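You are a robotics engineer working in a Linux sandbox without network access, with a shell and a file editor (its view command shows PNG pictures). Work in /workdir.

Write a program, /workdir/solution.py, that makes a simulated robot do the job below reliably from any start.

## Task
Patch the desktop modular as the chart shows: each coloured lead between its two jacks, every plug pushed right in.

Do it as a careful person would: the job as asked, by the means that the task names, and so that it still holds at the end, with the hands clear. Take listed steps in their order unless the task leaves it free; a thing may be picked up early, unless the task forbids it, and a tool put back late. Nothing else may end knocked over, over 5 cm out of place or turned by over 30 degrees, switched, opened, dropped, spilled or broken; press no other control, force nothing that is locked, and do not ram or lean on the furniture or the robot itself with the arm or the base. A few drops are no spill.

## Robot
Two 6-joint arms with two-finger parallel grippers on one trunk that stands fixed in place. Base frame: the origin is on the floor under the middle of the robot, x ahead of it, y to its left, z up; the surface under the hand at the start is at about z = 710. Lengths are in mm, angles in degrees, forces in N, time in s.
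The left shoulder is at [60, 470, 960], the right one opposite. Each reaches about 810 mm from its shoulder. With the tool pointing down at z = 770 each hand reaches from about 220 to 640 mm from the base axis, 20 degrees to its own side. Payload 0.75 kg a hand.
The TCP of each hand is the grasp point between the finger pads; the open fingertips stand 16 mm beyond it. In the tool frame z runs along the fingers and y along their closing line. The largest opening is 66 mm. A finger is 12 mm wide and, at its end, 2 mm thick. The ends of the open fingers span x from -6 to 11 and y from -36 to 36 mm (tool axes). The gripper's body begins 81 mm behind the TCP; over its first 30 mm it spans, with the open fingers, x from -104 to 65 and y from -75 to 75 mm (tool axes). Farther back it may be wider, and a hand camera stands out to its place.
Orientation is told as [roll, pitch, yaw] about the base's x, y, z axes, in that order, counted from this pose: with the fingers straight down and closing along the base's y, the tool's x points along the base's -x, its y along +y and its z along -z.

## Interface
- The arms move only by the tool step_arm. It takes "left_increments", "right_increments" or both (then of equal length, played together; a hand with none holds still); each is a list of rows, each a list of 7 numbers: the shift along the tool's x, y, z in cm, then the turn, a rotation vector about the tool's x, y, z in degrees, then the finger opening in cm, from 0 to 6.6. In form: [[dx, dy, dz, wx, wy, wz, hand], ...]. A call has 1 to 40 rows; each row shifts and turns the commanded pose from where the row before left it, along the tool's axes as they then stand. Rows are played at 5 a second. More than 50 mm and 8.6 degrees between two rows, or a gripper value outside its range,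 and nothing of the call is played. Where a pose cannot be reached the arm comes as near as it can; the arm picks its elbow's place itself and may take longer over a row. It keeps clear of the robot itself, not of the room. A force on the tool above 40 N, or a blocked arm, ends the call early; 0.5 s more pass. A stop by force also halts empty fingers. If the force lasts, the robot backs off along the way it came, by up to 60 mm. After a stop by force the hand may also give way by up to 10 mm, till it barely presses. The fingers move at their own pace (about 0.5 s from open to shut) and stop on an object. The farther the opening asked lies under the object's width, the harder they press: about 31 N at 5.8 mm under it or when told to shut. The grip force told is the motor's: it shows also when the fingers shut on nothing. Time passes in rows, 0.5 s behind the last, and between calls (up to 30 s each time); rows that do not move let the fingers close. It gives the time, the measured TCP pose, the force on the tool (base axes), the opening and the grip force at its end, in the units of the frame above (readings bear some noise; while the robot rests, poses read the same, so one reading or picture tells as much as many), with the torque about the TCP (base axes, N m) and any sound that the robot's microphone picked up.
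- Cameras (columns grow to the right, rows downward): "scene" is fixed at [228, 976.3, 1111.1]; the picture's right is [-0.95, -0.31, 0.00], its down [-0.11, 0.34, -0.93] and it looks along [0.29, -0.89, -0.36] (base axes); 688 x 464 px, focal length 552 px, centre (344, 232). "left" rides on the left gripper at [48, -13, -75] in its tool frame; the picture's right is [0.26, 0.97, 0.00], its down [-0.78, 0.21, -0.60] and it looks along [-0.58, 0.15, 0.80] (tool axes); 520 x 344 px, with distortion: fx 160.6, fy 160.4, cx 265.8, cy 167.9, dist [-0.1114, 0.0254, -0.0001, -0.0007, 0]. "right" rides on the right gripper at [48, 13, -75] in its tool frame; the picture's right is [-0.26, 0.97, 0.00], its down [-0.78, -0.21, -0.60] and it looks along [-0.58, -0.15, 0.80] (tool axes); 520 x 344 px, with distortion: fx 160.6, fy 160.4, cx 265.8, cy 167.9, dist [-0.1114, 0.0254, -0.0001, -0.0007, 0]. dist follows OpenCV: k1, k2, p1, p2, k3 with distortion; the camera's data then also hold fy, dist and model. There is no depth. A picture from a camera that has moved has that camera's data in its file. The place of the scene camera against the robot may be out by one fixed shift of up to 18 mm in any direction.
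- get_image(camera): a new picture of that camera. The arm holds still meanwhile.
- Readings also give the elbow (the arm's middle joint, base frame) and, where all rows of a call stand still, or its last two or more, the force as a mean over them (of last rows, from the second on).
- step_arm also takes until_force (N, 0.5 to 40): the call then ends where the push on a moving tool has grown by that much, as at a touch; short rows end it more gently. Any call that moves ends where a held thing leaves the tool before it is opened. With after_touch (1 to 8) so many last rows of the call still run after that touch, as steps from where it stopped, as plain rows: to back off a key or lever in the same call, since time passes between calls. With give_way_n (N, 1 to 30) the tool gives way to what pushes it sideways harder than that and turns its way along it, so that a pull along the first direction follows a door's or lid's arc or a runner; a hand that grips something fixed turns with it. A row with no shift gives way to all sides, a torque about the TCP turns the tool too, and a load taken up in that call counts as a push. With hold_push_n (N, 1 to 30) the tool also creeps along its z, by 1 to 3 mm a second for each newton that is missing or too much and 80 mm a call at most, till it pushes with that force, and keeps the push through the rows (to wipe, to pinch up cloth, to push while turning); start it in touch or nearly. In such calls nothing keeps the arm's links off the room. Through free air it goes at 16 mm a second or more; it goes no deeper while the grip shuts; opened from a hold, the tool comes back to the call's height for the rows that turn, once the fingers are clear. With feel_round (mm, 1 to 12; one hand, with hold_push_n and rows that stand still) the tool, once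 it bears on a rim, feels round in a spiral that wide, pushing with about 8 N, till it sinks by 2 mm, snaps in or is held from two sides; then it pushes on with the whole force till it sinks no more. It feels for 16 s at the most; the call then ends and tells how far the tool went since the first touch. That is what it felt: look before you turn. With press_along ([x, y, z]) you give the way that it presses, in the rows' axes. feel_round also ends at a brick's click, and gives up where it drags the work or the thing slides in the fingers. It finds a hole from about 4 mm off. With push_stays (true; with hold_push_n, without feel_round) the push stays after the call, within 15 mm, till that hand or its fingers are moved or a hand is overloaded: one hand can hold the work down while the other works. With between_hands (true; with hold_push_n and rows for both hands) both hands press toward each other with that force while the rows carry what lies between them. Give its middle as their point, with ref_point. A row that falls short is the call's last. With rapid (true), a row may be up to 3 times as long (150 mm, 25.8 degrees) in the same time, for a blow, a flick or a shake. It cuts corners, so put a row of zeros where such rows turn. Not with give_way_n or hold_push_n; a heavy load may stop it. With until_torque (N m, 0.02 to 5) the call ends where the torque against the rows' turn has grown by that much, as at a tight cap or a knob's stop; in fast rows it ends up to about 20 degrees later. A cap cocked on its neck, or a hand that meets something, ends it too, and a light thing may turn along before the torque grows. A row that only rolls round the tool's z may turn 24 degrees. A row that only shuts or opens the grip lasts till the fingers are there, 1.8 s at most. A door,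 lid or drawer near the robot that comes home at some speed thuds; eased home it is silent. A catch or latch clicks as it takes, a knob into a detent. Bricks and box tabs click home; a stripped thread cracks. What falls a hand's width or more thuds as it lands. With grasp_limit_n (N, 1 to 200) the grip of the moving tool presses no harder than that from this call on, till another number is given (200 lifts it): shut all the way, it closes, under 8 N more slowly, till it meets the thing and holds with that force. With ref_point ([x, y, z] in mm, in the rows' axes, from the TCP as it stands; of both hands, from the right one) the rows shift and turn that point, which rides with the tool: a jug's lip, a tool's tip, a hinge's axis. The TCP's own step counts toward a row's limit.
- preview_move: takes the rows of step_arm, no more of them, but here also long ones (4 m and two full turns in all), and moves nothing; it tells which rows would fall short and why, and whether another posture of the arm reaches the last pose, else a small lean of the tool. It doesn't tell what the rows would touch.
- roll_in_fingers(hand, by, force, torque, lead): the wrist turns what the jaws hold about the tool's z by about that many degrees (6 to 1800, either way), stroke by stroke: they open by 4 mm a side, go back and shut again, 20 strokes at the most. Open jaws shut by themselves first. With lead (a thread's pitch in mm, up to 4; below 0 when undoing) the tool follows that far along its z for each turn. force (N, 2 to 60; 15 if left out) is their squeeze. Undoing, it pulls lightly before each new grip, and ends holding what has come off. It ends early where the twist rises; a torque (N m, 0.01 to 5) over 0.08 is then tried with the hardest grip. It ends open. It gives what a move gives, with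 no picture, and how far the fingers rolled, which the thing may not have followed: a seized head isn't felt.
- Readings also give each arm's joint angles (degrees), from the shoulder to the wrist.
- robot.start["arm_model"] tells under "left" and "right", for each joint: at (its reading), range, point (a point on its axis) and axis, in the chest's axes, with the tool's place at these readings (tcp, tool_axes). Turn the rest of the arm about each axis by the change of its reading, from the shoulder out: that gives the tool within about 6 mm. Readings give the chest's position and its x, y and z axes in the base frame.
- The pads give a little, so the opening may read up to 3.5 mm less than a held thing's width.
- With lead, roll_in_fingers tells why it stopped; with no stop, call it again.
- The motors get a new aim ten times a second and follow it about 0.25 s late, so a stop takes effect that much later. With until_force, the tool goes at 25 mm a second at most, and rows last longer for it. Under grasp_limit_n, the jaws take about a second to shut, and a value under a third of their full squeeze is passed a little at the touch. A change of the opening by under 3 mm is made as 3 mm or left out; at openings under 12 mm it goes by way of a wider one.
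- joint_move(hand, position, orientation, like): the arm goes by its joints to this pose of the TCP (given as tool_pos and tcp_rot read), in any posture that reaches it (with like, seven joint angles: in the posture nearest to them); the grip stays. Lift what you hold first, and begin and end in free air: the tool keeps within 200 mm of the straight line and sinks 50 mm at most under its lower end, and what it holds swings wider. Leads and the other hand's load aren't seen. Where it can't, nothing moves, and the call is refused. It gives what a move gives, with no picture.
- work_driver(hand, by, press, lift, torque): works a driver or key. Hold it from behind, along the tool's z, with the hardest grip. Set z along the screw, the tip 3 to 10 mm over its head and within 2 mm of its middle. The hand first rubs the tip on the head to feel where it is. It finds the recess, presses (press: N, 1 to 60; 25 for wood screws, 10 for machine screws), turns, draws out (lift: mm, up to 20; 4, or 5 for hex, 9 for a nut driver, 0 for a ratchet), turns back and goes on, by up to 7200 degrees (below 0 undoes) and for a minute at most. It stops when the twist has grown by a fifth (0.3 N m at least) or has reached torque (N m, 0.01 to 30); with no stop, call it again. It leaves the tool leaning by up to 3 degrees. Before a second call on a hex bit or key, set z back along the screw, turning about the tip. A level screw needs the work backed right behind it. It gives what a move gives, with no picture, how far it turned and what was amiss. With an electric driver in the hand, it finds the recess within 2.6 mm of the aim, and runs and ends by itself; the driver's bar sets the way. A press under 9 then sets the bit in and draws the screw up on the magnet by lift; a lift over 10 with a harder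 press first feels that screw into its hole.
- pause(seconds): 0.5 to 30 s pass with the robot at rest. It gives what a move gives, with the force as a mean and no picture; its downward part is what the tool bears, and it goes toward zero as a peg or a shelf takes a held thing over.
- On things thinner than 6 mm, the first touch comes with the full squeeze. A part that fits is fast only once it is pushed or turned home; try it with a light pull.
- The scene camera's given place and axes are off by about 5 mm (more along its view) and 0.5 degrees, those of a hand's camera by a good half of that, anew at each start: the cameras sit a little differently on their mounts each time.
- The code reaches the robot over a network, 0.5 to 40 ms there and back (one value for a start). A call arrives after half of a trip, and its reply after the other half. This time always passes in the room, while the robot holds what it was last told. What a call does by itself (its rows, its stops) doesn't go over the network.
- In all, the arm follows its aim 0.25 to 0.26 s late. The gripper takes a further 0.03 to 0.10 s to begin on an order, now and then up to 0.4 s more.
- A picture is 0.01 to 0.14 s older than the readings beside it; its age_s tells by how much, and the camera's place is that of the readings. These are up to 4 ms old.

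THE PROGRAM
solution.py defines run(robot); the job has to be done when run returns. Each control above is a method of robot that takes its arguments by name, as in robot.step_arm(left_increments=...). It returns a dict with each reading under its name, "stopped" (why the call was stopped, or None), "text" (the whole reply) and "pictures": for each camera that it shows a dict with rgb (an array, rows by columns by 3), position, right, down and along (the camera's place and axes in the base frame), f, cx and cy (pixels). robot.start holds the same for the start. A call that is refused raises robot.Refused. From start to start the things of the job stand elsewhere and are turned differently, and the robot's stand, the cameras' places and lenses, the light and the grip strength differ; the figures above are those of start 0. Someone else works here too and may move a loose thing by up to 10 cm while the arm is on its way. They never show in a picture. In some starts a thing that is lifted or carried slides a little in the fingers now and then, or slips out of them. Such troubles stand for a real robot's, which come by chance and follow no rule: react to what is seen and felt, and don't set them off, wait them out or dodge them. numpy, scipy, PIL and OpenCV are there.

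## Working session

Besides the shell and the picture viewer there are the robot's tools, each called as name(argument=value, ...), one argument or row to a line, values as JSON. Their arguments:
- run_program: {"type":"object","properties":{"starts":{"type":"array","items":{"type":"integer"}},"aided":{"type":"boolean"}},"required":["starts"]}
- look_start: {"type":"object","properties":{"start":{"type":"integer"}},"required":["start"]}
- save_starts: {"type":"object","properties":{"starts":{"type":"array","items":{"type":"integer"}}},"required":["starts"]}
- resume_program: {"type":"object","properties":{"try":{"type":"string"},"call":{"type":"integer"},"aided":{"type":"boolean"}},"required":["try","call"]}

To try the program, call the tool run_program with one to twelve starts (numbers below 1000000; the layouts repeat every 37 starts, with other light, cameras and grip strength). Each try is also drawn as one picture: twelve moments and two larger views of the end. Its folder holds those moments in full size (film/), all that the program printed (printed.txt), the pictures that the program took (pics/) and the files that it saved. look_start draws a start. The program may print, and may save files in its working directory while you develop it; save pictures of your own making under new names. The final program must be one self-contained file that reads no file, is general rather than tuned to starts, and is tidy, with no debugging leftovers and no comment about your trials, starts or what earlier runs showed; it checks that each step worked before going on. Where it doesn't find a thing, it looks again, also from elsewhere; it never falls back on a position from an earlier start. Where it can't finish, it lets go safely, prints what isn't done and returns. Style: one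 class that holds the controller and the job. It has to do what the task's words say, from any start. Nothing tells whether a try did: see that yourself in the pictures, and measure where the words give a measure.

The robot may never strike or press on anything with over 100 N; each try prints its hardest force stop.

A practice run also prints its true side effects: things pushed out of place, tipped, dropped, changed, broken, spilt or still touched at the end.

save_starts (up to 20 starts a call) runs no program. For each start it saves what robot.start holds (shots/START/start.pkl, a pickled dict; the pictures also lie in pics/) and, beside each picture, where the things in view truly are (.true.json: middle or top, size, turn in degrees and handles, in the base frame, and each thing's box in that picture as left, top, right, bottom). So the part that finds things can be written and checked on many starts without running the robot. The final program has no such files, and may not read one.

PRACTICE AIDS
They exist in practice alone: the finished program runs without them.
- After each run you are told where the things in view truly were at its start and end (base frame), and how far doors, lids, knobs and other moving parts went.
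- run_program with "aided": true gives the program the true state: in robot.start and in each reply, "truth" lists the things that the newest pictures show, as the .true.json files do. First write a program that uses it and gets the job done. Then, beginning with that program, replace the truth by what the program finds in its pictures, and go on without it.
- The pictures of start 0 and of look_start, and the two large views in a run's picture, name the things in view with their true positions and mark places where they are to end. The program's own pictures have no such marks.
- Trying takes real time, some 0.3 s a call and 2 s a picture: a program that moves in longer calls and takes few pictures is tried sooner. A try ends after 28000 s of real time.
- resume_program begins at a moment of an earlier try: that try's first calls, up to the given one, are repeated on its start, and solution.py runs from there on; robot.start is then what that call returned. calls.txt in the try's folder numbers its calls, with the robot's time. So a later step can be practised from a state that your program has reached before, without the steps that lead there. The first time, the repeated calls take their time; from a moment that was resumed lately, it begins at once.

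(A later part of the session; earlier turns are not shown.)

```bash
cd /workdir; wc -l src/*.py; cat dev_cfg.py; cat mk.sh
```

```text
   312 src/10_head.py
   172 src/20_vision.py
   539 src/30_class.py
   201 src/40_plugs.py
   249 src/50_plan.py
   491 src/60_job.py
  1964 total
LIMIT = 2700; FINALE = True; MOVES = 32; HOIST_COST = -5
#!/bin/bash
cd /workdir; cat src/*.py > job.py
if [ -n "$1" ]; then cat job.py dev_wrap.py "$@" > solution.py; else cp job.py solution.py; fi
python3 -c "import solution"
```

```bash
cd /workdir; cat src/60_job.py
```

```text
    # ---- Handling plugs

    def travel_to_any(self, hand, postures):
        self.park(OTHER[hand])
        now = self.joints(hand)
        return any(self.travel(hand, posture) for posture in sorted(postures, key=lambda q: np.abs(q - now).sum()))

    def has_barrel(self, hand):
        return 10.5 < self.opening(hand) < 15.5

    def close_on(self, hand, centre, axis, fussy):
        """Shut the fingers on a plug and note how it lies in them; gives the width of what they met.

        They open again if that isn't a barrel or, when fussy, if they seem to pinch a cable with it.
        """
        self.set_grip(hand, 0.0, rest=4)
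        width = self.opening(hand)
        if 11.2 < width < 13.0 or self.has_barrel(hand) and not fussy:
            tcp, axes = self.pose(hand)
            self.held[hand] = hold_at((centre - tcp) @ axes, axis @ axes)
        else:
            self.let_go(hand)
        return width

    def let_go(self, hand):
        self.set_grip(hand, PLUG_OPENING, rest=3)
        self.held[hand] = None
        self.snagged.discard(hand)

    def view_in_colour(self, hand, colour):
        view = self.picture(hand)
        self.add_cues(view, colour)
        return view

    def measure_hold(self, hand, colour):
        self.held[hand] = self.fit_hold(self.view_in_colour(hand, colour), self.held[hand])
        return self.held[hand]

    def inspect_hold(self, hand, colour):
        """Take the held plug to where it is seen well, if its lead allows, and measure anew how it lies in the fingers."""
        for postures in itertools.islice(self.showing_postures(hand, colour), 3):
            if self.has_barrel(hand) and self.travel_to_any(hand, postures):
                self.measure_hold(hand, colour)
                break

    def holds_well(self, hand):
        return self.has_barrel(hand) and is_firm(self.held[hand])

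    def take_loose(self, grasp, colour):
        """Pick a plug off the desk or the panel."""
        hand, plug, tilt = grasp.hand, grasp.plug, grasp.hold.values[0]
        self.grip[hand] = PLUG_OPENING
        if not self.travel_to_any(hand, grasp.postures):
            return False
        plug = self.fit_lying([self.view_in_colour(hand, colour)], plug.values, (5, 5, 0, 4, 0))
        if plug.score < 0.8 or length(plug.centre - grasp.plug.centre) > 14:
            return False
        hold, axes, positions = self.desk_way(plug, tilt, *grasp.lean)
        aim = positions[-1] + axes @ hold.pad
        if self.guide(hand, hold.pad, aim + 18 * UP, self.wrist_for(hand, hold.pad, aim, axes), 2.0):
            if (self.guide(hand, hold.pad, aim + 8 * UP, tolerance=2.0)
                    and self.lower(hand, hold.pad, aim, (-1, 2, 4), 2.2) > -6):
                if grasp.lean[0]:
                    self.set_grip(hand, 17.0)
                    self.lower(hand, hold.pad, self.point_of(hand, hold.pad), (5,), 0)
                self.close_on(hand, plug.centre, plug.axis, fussy=self.misses_at(plug) < 2)
        self.shift(hand, 60 * UP, stride=12, rest=2)
        if not (self.held[hand] and self.has_barrel(hand)):
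            return False
        hold = self.measure_hold(hand, colour)
        if not (is_firm(hold) and hold.metal > 0.55 and abs(hold.values[0] - tilt) < 6):
            self.inspect_hold(hand, colour)
        return self.has_barrel(hand) and self.held[hand].paint > 0.2

    def arrive_at(self, hand, jack, step):
        """Come before a jack by a step that ends in a picture. Gives that picture and the jack's mouth, or twice None.

        If the picture doesn't show the jack where it should be, the modular is looked for anew.
        """
        view = step()
        mouth = view and self.sight_jack(view, jack)
        if view and mouth is None:
            self.shift(hand, 55 * UP)
            view = step() if self.refind_panel(hand) else None
            mouth = view and self.sight_jack(view, jack)
        return view, self.jack_place(jack) if view and mouth is None else mouth

    def face_standing(self, grasp):
        """Bring the open fingers before a plug that stands in a jack. Gives a picture from there, or None."""
        hand, pad, axes = grasp.hand, grasp.hold.pad, grasp.axes
        aim = self.standing_centre(grasp.jack) - GRIP_AT * UP
        before = aim + 22 * UP - 22 * unit(axes[:, 2] * [1, 1, 0])
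        self.grip[hand] = PLUG_OPENING
        if not self.travel_to_any(hand, grasp.postures):
            return None
        if self.guide(hand, pad, before, self.wrist_for(hand, pad, aim, axes), 3):
            return self.picture(hand)
        self.shift(hand, 45 * UP)
        return None

    def grip_standing(self, grasp, fussy):
        """Close the fingers on a plug that stands in a jack. Gives the place of the jack's mouth, or None.

        A plug that is repeatedly neither seen nor felt is no longer taken to be there.
        """
        hand, jack, hold = grasp.hand, grasp.jack, grasp.hold
        view, mouth = self.arrive_at(hand, jack, lambda: self.face_standing(grasp))
        if view is None:
            return None
        depth, clearness = self.measure_standing(view, jack, mouth)
        if clearness > 0.5:
            self.depths[jack] = min(depth, HOME)
        centre = mouth + (PLUG_TIP - self.depth_in(jack)) * UP
        aim = centre - GRIP_AT * UP
        outward = unit(-grasp.axes[:, 2] * [1, 1, 0])
        doubt = float(clearness < 0.3)
        if self.guide(hand, hold.pad, aim + 3 * UP + 18 * outward, tolerance=2.5) and self.guide(hand, hold.pad, aim):
            width = self.close_on(hand, centre, -UP, fussy and self.setbacks["pinched", jack] < 2)
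            if self.held[hand]:
                self.missed[jack] = 0
                return np.array([*self.point_of(hand, self.held[hand].pad)[:2], mouth[2]])
            self.setbacks["pinched", jack] += width > 11
            self.depths[jack] = min(self.depths[jack] + 9 * (width < 11), HOME)
            doubt = (doubt + 1) * (width < 2)
        self.withdraw(hand)
        self.missed[jack] += doubt
        if self.missed[jack] >= 4:
            self.last_seen[self.standing[jack]] = [self.jack_place(jack)]
            self.forget(jack)
        return None

    def forget(self, jack):
        del self.standing[jack]
        self.seated.discard(jack)
        self.missed[jack] = self.setbacks["pinched", jack] = 0

    def withdraw(self, hand):
        """Let go of a plug in a jack and back away from it."""
        self.relax(hand)
        self.let_go(hand)
        self.shift(hand, -33 * self.pose(hand)[1][:, 2] + 5 * UP, 45 * UP, stride=12)

    def tip_of(self, hand):
        return self.held[hand].centre + PLUG_TIP * self.held[hand].axis

    def heard(self, word):
        return any(word in sound for sound in self.sounds)

    def slide(self, hand, mouth, depth, limit):
        """Move the held plug along its jack to a depth or until it snaps home, with a limited force.

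        The pads are kept on the jack's axis, or the plug would cant; where it sticks, it is rocked.
        Gives the depth reached, or minus infinity if the plug turns out not to be in the jack.
        """
        hold, axes, idle = self.held[hand], self.pose(hand)[1], self.lag(hand)
        along = (hold.pad - hold.centre) @ hold.axis
        pad = hold.centre + along * hold.axis
        axes = swing(axes @ (hold.axis * [1, 0, 1]), -UP) @ axes
        level = mouth + (PLUG_TIP - along) * UP
        astray = (self.point_of(hand, pad) - level) * [1, 1, 0]
        sunk = (level - self.point_of(hand, pad))[2]
        way, push, stuck = np.sign(depth - sunk), 0.0, False
        self.sounds = []
        for _ in range(18):
            if way * (depth - sunk) < 0 or push > limit or self.heard("snap"):
                break
            axes = axes @ about_z(turn_vector(axes.T @ self.pose(hand)[1])[2])
            target = level - (sunk + way * (1 if stuck else 3)) * UP + astray * np.clip((13 - sunk) / 6, 0, 1)
            goal = posed(hand, self.joints(hand), target - axes @ pad, axes)
            push += 2.5 if stuck else 1.0
            sides = 3.5 * direction(np.arange(0, 405, 45.0), 0.0) if stuck and push > 7 and sunk > 8 else []
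            if not self.play(hand, [self.pushing_aim(hand, pad, goal, idle, way * push, side) for side in [*sides, 0 * UP]]):
                break
            now = self.point_of(hand, pad)
            stuck, sunk = way * ((level - now)[2] - sunk) < 1.2, (level - now)[2]
            if way > 0 and length((now - target)[:2]) > 5 and not self.heard("snap"):
                return -np.inf
            missing = (goal - self.joints(hand))[1] / -lead_per_newton(hand, goal, pad)[1, 2]
            push = max(push + way * missing, push if stuck else 0)
        return sunk

    def is_caught(self, hand):
        """Whether the held plug resists a light push to either side, as it does with its tip in a jack."""
        pad, joints, idle = self.held[hand].pad, self.joints(hand), self.lag(hand)
        side = unit(self.pose(hand)[1][:, 1] * [1, 1, 0])
        give = (tool_point(hand, joints + lead_per_newton(hand, joints, pad) @ side, pad) - self.point_of(hand, pad)) @ side
        push, places = np.clip(11 / give, 1.5, 4), []
        for sense in (1, -1):
            self.play(hand, [self.pushing_aim(hand, pad, joints, idle, 0.0, sense * push * side)])
            places.append(self.point_of(hand, pad))
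        self.play(hand, [self.pushing_aim(hand, pad, joints, idle, 0.0)])
        self.wiggle = (places[0] - places[1]) @ side, 2 * push * give
        return (places[0] - places[1]) @ side < 3 + push * give

    def take_standing(self, grasp):
        """Draw a plug out of the jack in which it stands."""
        hand, jack = grasp.hand, grasp.jack
        mouth = self.grip_standing(grasp, fussy=True)
        if mouth is None:
            return False
        depth = self.slide(hand, mouth, 4, 28)
        if depth > 4:
            if self.heard("pop"):
                self.seated.discard(jack)
            self.depths[jack] = (self.depths[jack] + depth) / 2
            self.withdraw(hand)
            return False
        self.forget(jack)
        self.shift(hand, 55 * UP, stride=10)
        return self.has_barrel(hand)

    def hoist(self, hand, colour):
        """Lift the held plug until its lead hangs free, and set the other end down where it is easy to take."""
        place = self.landing_place(hand, colour)
        now = self.joints(hand)
        postures = [q for yaw in (-25, 0, 25) for q in inverse(hand, place + [-40, 0, 300], hold_axes(direction(yaw, 0.0), UP, 50))]
        if postures:
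            middle = min(postures, key=lambda q: np.abs(q - now).sum())
            top, *way = [placed(hand, middle, place + ahead * direction(-25.0 * SIDE[hand], 0.0) + height * UP)
                         for ahead, height in ((80, 500), (75, 420), (10, 340), (-75, 260), (-140, 190))]
            if self.travel(hand, top):
                self.play(hand, [self.command[hand]], rest=8)
                self.go(hand, way, stride=15)
                self.last_seen[colour], self.failed_picks[colour] = [place], []

    def hover(self, hand, jack):
        """Hold the plug upright over a jack. Gives a picture from there, or None."""
        approach = self.jack_approach(hand, jack, self.held[hand])
        if not (approach and self.travel_to_any(hand, approach.postures) and self.has_barrel(hand)):
            return None
        self.setbacks[approach.mark] += 0.5
        tip, place = self.tip_of(hand), self.jack_place(jack)
        if self.guide(hand, tip, place + 22 * UP, self.wrist_for(hand, tip, place - 3 * UP, approach.axes), 2.5):
            return self.picture(hand)
        self.shift(hand, 40 * UP)
        return None

    def enter_jack(self, hand, jack):
        """Bring the held plug's tip into a jack. Gives the place of the jack's mouth and the depth, or None."""
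        view, mouth = self.arrive_at(hand, jack, lambda: self.hover(hand, jack))
        if view is None:
            return None
        if self.setbacks[hand, jack] >= 2 or self.setbacks["push", jack]:
            self.clear_mouth(hand, mouth, 11 + 3 * min(self.setbacks["push", jack] // 2, 3))
        depth = self.find_hole(hand, mouth)
        if depth:
            return mouth, depth
        self.shift(hand, 55 * UP)
        return None

    def clear_mouth(self, hand, mouth, radius):
        """Push any cable away from a jack by circling it with the tip of the held plug, just above the panel."""
        tip, start = self.tip_of(hand), heading(self.pose(hand)[1][:, 2]) + 90
        rim = mouth + 5 * direction(start, 0.0)
        if self.guide(hand, tip, rim + 8 * UP):
            level = np.clip(self.touch(hand, tip, rim)[2] - mouth[2], -2, 1) + 1.5
            self.creep(hand, tip, rim + level * UP)
            for outward in direction(start + np.arange(0, 361, 60), 0.0):
                spots = [mouth + level * UP + share * radius * outward for share in (1, 0.75, 0.5)]
                rooms = [min(self.clearance(hand, placed(hand, self.joints(hand), spot + 10 * UP, tip)), 1) for spot in spots]
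                self.creep(hand, tip, spots[int(np.argmax(rooms))], stride=5)
            self.creep(hand, tip, self.point_of(hand, tip) + 10 * UP)

    def touch(self, hand, point, spot):
        """Lower a point of the tool to a spot and press lightly straight down; gives where it gets to."""
        goals = [placed(hand, self.joints(hand), spot - depth * UP, point, 0.05) for depth in (-2, 0, 1.5)]
        self.play(hand, [self.pushing_aim(hand, point, goal, self.lag(hand), push) for goal, push in zip(goals, (0, 0, 2.5))], 1)
        return self.point_of(hand, point)

    def next_probe(self, hand, mouth, touches):
        """Where the hole most likely catches the held plug's tip, after some touches that missed it.

        The tip's place is least sure along the camera's line of sight; the level of the touches tells of that error.
        """
        def catch(distance):
            return 0.92 * np.exp(-(distance / 1.8) ** 4)

        sight = self.pose(hand)[1] @ (self.tip_of(hand) - camera_place(hand))
        offsets = level_grid((-8, -6), (11.1, 6.1), 0, 0.5).reshape(-1, 3)
        spots = mouth + offsets @ about_z(heading(sight)).T
        ahead = np.clip(-0.5 * (np.median([touch[2] for touch in touches]) - mouth[2]), -1.5, 2.5) if touches else 0.0
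        odds = sum(share * np.exp(-0.5 * length((offsets[:, :2] - (middle + ahead, 0)) / spread) ** 2) / np.prod(spread)
                   for share, middle, spread in ((0.7, 0.9, (1.4, 0.9)), (0.3, 2.0, (3.8, 1.7))))
        for touch in touches:
            odds = odds * (1 - catch(length((spots - touch)[:, :2])))
        return spots[np.argmax(catch(length(spots[:, None] - spots)) @ odds)]

    def find_hole(self, hand, mouth):
        """Touch the panel around a jack's mouth until the held plug goes in. Gives its depth then, or None."""
        tip = self.tip_of(hand)
        touches, levels, drift = [], [], np.zeros(3)
        for _ in range(8):
            spot = np.array([*(self.next_probe(hand, mouth, touches) - drift)[:2], np.median(levels or mouth[2])])
            if not (self.has_barrel(hand) and self.guide(hand, tip, spot + 4.5 * UP, tolerance=1.3)):
                break
            touch = self.touch(hand, tip, spot)
            if touch[2] < spot[2] - (0.9 if levels else 1.6):
                inside = max(mouth[2] - spot[2], 0) + 8
                depth = self.slide(hand, mouth, inside - 1, 3)
                if depth > inside - 1:
                    depth = self.slide(hand, mouth, STANDING, 9)
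                if depth > inside:
                    return depth
                if depth < -5 or (levels and depth > mouth[2] - levels[0] + 4):
                    break
            touches.append(touch)
            levels.append(np.clip(touch[2], mouth[2] - 6, mouth[2] + 10))
            drift = 0.5 * (drift + (touch - spot) * [1, 1, 0])
            self.creep(hand, tip, np.array([*touch[:2], max(spot[2], touch[2]) + 8]), stride=5)
        return None

    def push_home(self, hand, jack, mouth):
        """Push the held plug home. Gives the depth that it then has, or None if it isn't in the jack at all."""
        self.slide(hand, mouth, HOME + 7, min(20 + 4 * self.setbacks["push", jack], 28))
        if self.heard("snap") or jack in self.seated:
            self.seated.add(jack)
            return HOME
        self.setbacks["push", jack] += 1
        self.relax(hand)
        depth = (mouth - self.point_of(hand, self.tip_of(hand)))[2]
        return min(depth, HOME - 3) if self.is_caught(hand) else None

    def insert(self, hand, jack, colour):
        """Put the held plug into a jack: home if it belongs there and its partner stands, else so far that it stands."""
        entry = self.enter_jack(hand, jack)
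        if entry:
            mouth, depth = entry
            if jack in self.wiring[colour] and self.jacks_with(colour):
                self.spy(hand, jack, mouth)
                depth = self.push_home(hand, jack, mouth)
            elif not self.is_caught(hand):
                depth = None
            if depth:
                self.standing[jack], self.depths[jack] = colour, depth
                self.withdraw(hand)
                return True
            self.shift(hand, 80 * UP, stride=8)
        self.setbacks[hand, jack] += 1
        return False

    def spy(self, hand, jack, mouth):
        pass

    def deliver(self, hand, colour, jack, source):
        """Put the held plug into a jack or, failing that, into any other. Gives the jack that took it, or None."""
        for attempt in range(4):
            if hand in self.snagged:
                jack = source
            elif attempt > 1:
                jack = next(iter(self.spare_jacks(hand, colour, source)), None)
            if not (jack and self.holds_well(hand)):
                break
            if self.insert(hand, jack, colour):
                return jack
            self.inspect_hold(hand, colour)
        return None

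    def lay_down(self, hand, colour):
        """Lay the held plug on the desk where it is easy to take again, or else right below, and open the fingers."""
        hold = self.held[hand]
        for place in itertools.islice(self.resting_places(hand, colour), 4) if self.opening(hand) > 3 else ():
            if self.travel_to_any(hand, place.postures):
                wrist = self.wrist_for(hand, hold.centre, place.centre, place.axes)
                self.guide(hand, hold.centre, place.centre + 22 * UP, wrist, 3)
                self.lower(hand, hold.centre, place.centre, range(-16, 5, 4), 2.5)
                break
        for _ in range(4 * (self.opening(hand) > 3)):
            room = self.clearance(hand, self.joints(hand))
            if room > 12:
                self.shift(hand, (7 - room) * UP)
        self.last_seen[colour] = [self.point_of(hand, hold.centre)] + self.last_seen.get(colour, [])
        self.let_go(hand)
        self.shift(hand, 60 * UP)

    def push_again(self, grasp):
        """Take hold of a plug that stands in its jack and push it; tell whether it could be gripped."""
        hand, jack = grasp.hand, grasp.jack
        mouth = self.grip_standing(grasp, fussy=False)
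        if mouth is not None:
            self.depths[jack] = self.push_home(hand, jack, mouth) or self.depths[jack]
            self.withdraw(hand)
        return mouth is not None

    def move_plug(self, move, colour):
        """Carry out a move, and tell whether it went as planned. A plug that won't go home is now and then put in afresh."""
        grasp, hand = move.grasp, move.grasp.hand
        afresh = bool(grasp.jack) and grasp.jack == move.jack and not move.hoist
        if afresh and self.setbacks["push", move.jack] % 3 != 2:
            return self.push_again(grasp) and move.jack in self.seated
        self.setbacks["hoist", colour] += bool(grasp.jack) and move.hoist
        taken = self.take_standing(grasp) if grasp.jack else self.take_loose(grasp, colour)
        self.setbacks["push", move.jack] += afresh and not taken
        if grasp.plug and taken:
            self.last_seen[colour] = [place for place in self.last_seen[colour] if length(place - grasp.plug.centre) > 1]
        if taken and move.hoist:
            self.hoist(hand, colour)
        if taken and afresh:
            self.inspect_hold(hand, colour)
        jack = taken and move.jack and self.deliver(hand, colour, move.jack, grasp.jack)
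        if jack:
            self.last_seen[colour] = [self.dragged(place, jack) for place in self.last_seen.get(colour, [])]
        elif grasp.plug and not taken:
            self.failed_picks[colour].append(grasp.plug.centre)
        if self.held[hand]:
            self.lay_down(hand, colour)
        return taken and jack == move.jack

    # ---- The job

    def is_patched(self, colour):
        return self.seated.issuperset(self.wiring[colour])

    def patch_lead(self, colour):
        self.in_work = colour
        for _ in range(12):
            move = None if self.is_patched(colour) else self.plan_move(colour)
            if move is None:
                break
            if not self.move_plug(move, colour):
                self.setbacks[move.grasp.mark] += 1
        if len(self.jacks_with(colour)) == 2:
            self.last_seen[colour] = []

    def lead_order(self):
        """The leads that are not patched yet, those next to the modular first."""
        def remoteness(colour):
            return min((abs(self.to_panel(place)[1]) for place in self.last_seen.get(colour, [])), default=np.inf)

        return sorted((colour for colour in self.wiring if not self.is_patched(colour)), key=remoteness)

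    def inspect(self):
        """Look over the finished patch, and push again any plug that seems to stand high.

        If a plug was heard to pop out, that goes for every plug that isn't seen to be home.
        """
        unseen, high = set(self.seated), set()
        for eye, hand in itertools.product(((-170, 110, 150), (-60, 260, 170), (-170, 20, 170)), HANDS):
            side = np.array([1, SIDE[hand], 1])
            view = unseen and self.look(hand, self.from_panel(side * eye), self.from_panel(side * [0, 90, 0]))
            for jack in list(unseen) if view else ():
                mouth = self.sight_jack(view, jack)
                depth, clearness = (0, 0) if mouth is None else self.measure_standing(view, jack, mouth)
                if clearness > 0.55 and depth > HOME - 2.5:
                    unseen.remove(jack)
                elif clearness > 0.55 and depth < HOME - 4:
                    high.add(jack)
        for jack in unseen if self.popped else unseen & high:
            for grasp in sorted(self.jack_grasps(jack), key=lambda grasp: -grasp.merit)[:4]:
                if jack not in self.standing or self.push_again(grasp):
                    break
        self.popped = False

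    def is_done(self):
        return bool(self.wiring) and all(map(self.is_patched, self.wiring))

    def patch(self):
        for hand in HANDS:
            self.renew_command(hand)
        for hand in HANDS:
            self.calibrate(hand)
        self.wiring = self.read_chart()
        self.survey()
        for _ in range(5):
            for colour in self.lead_order():
                self.patch_lead(colour)
            if self.is_done():
                self.inspect()
            if self.is_done():
                break

    def finish(self):
        """Let go of anything, take the hands clear and tell what is left to do."""
        for hand in HANDS:
            if self.held[hand]:
                self.lay_down(hand, self.in_work)
            self.park(hand)
        if self.is_done():
            print("All leads are patched.")
        else:
            print("Not patched:", ", ".join(self.lead_order()) or "all leads")


def run(robot):
    patcher = Patcher(robot)
    try:
        patcher.patch()
    except GiveUp as reason:
        print("Stopped because", reason)
    finally:
        patcher.finish()
```

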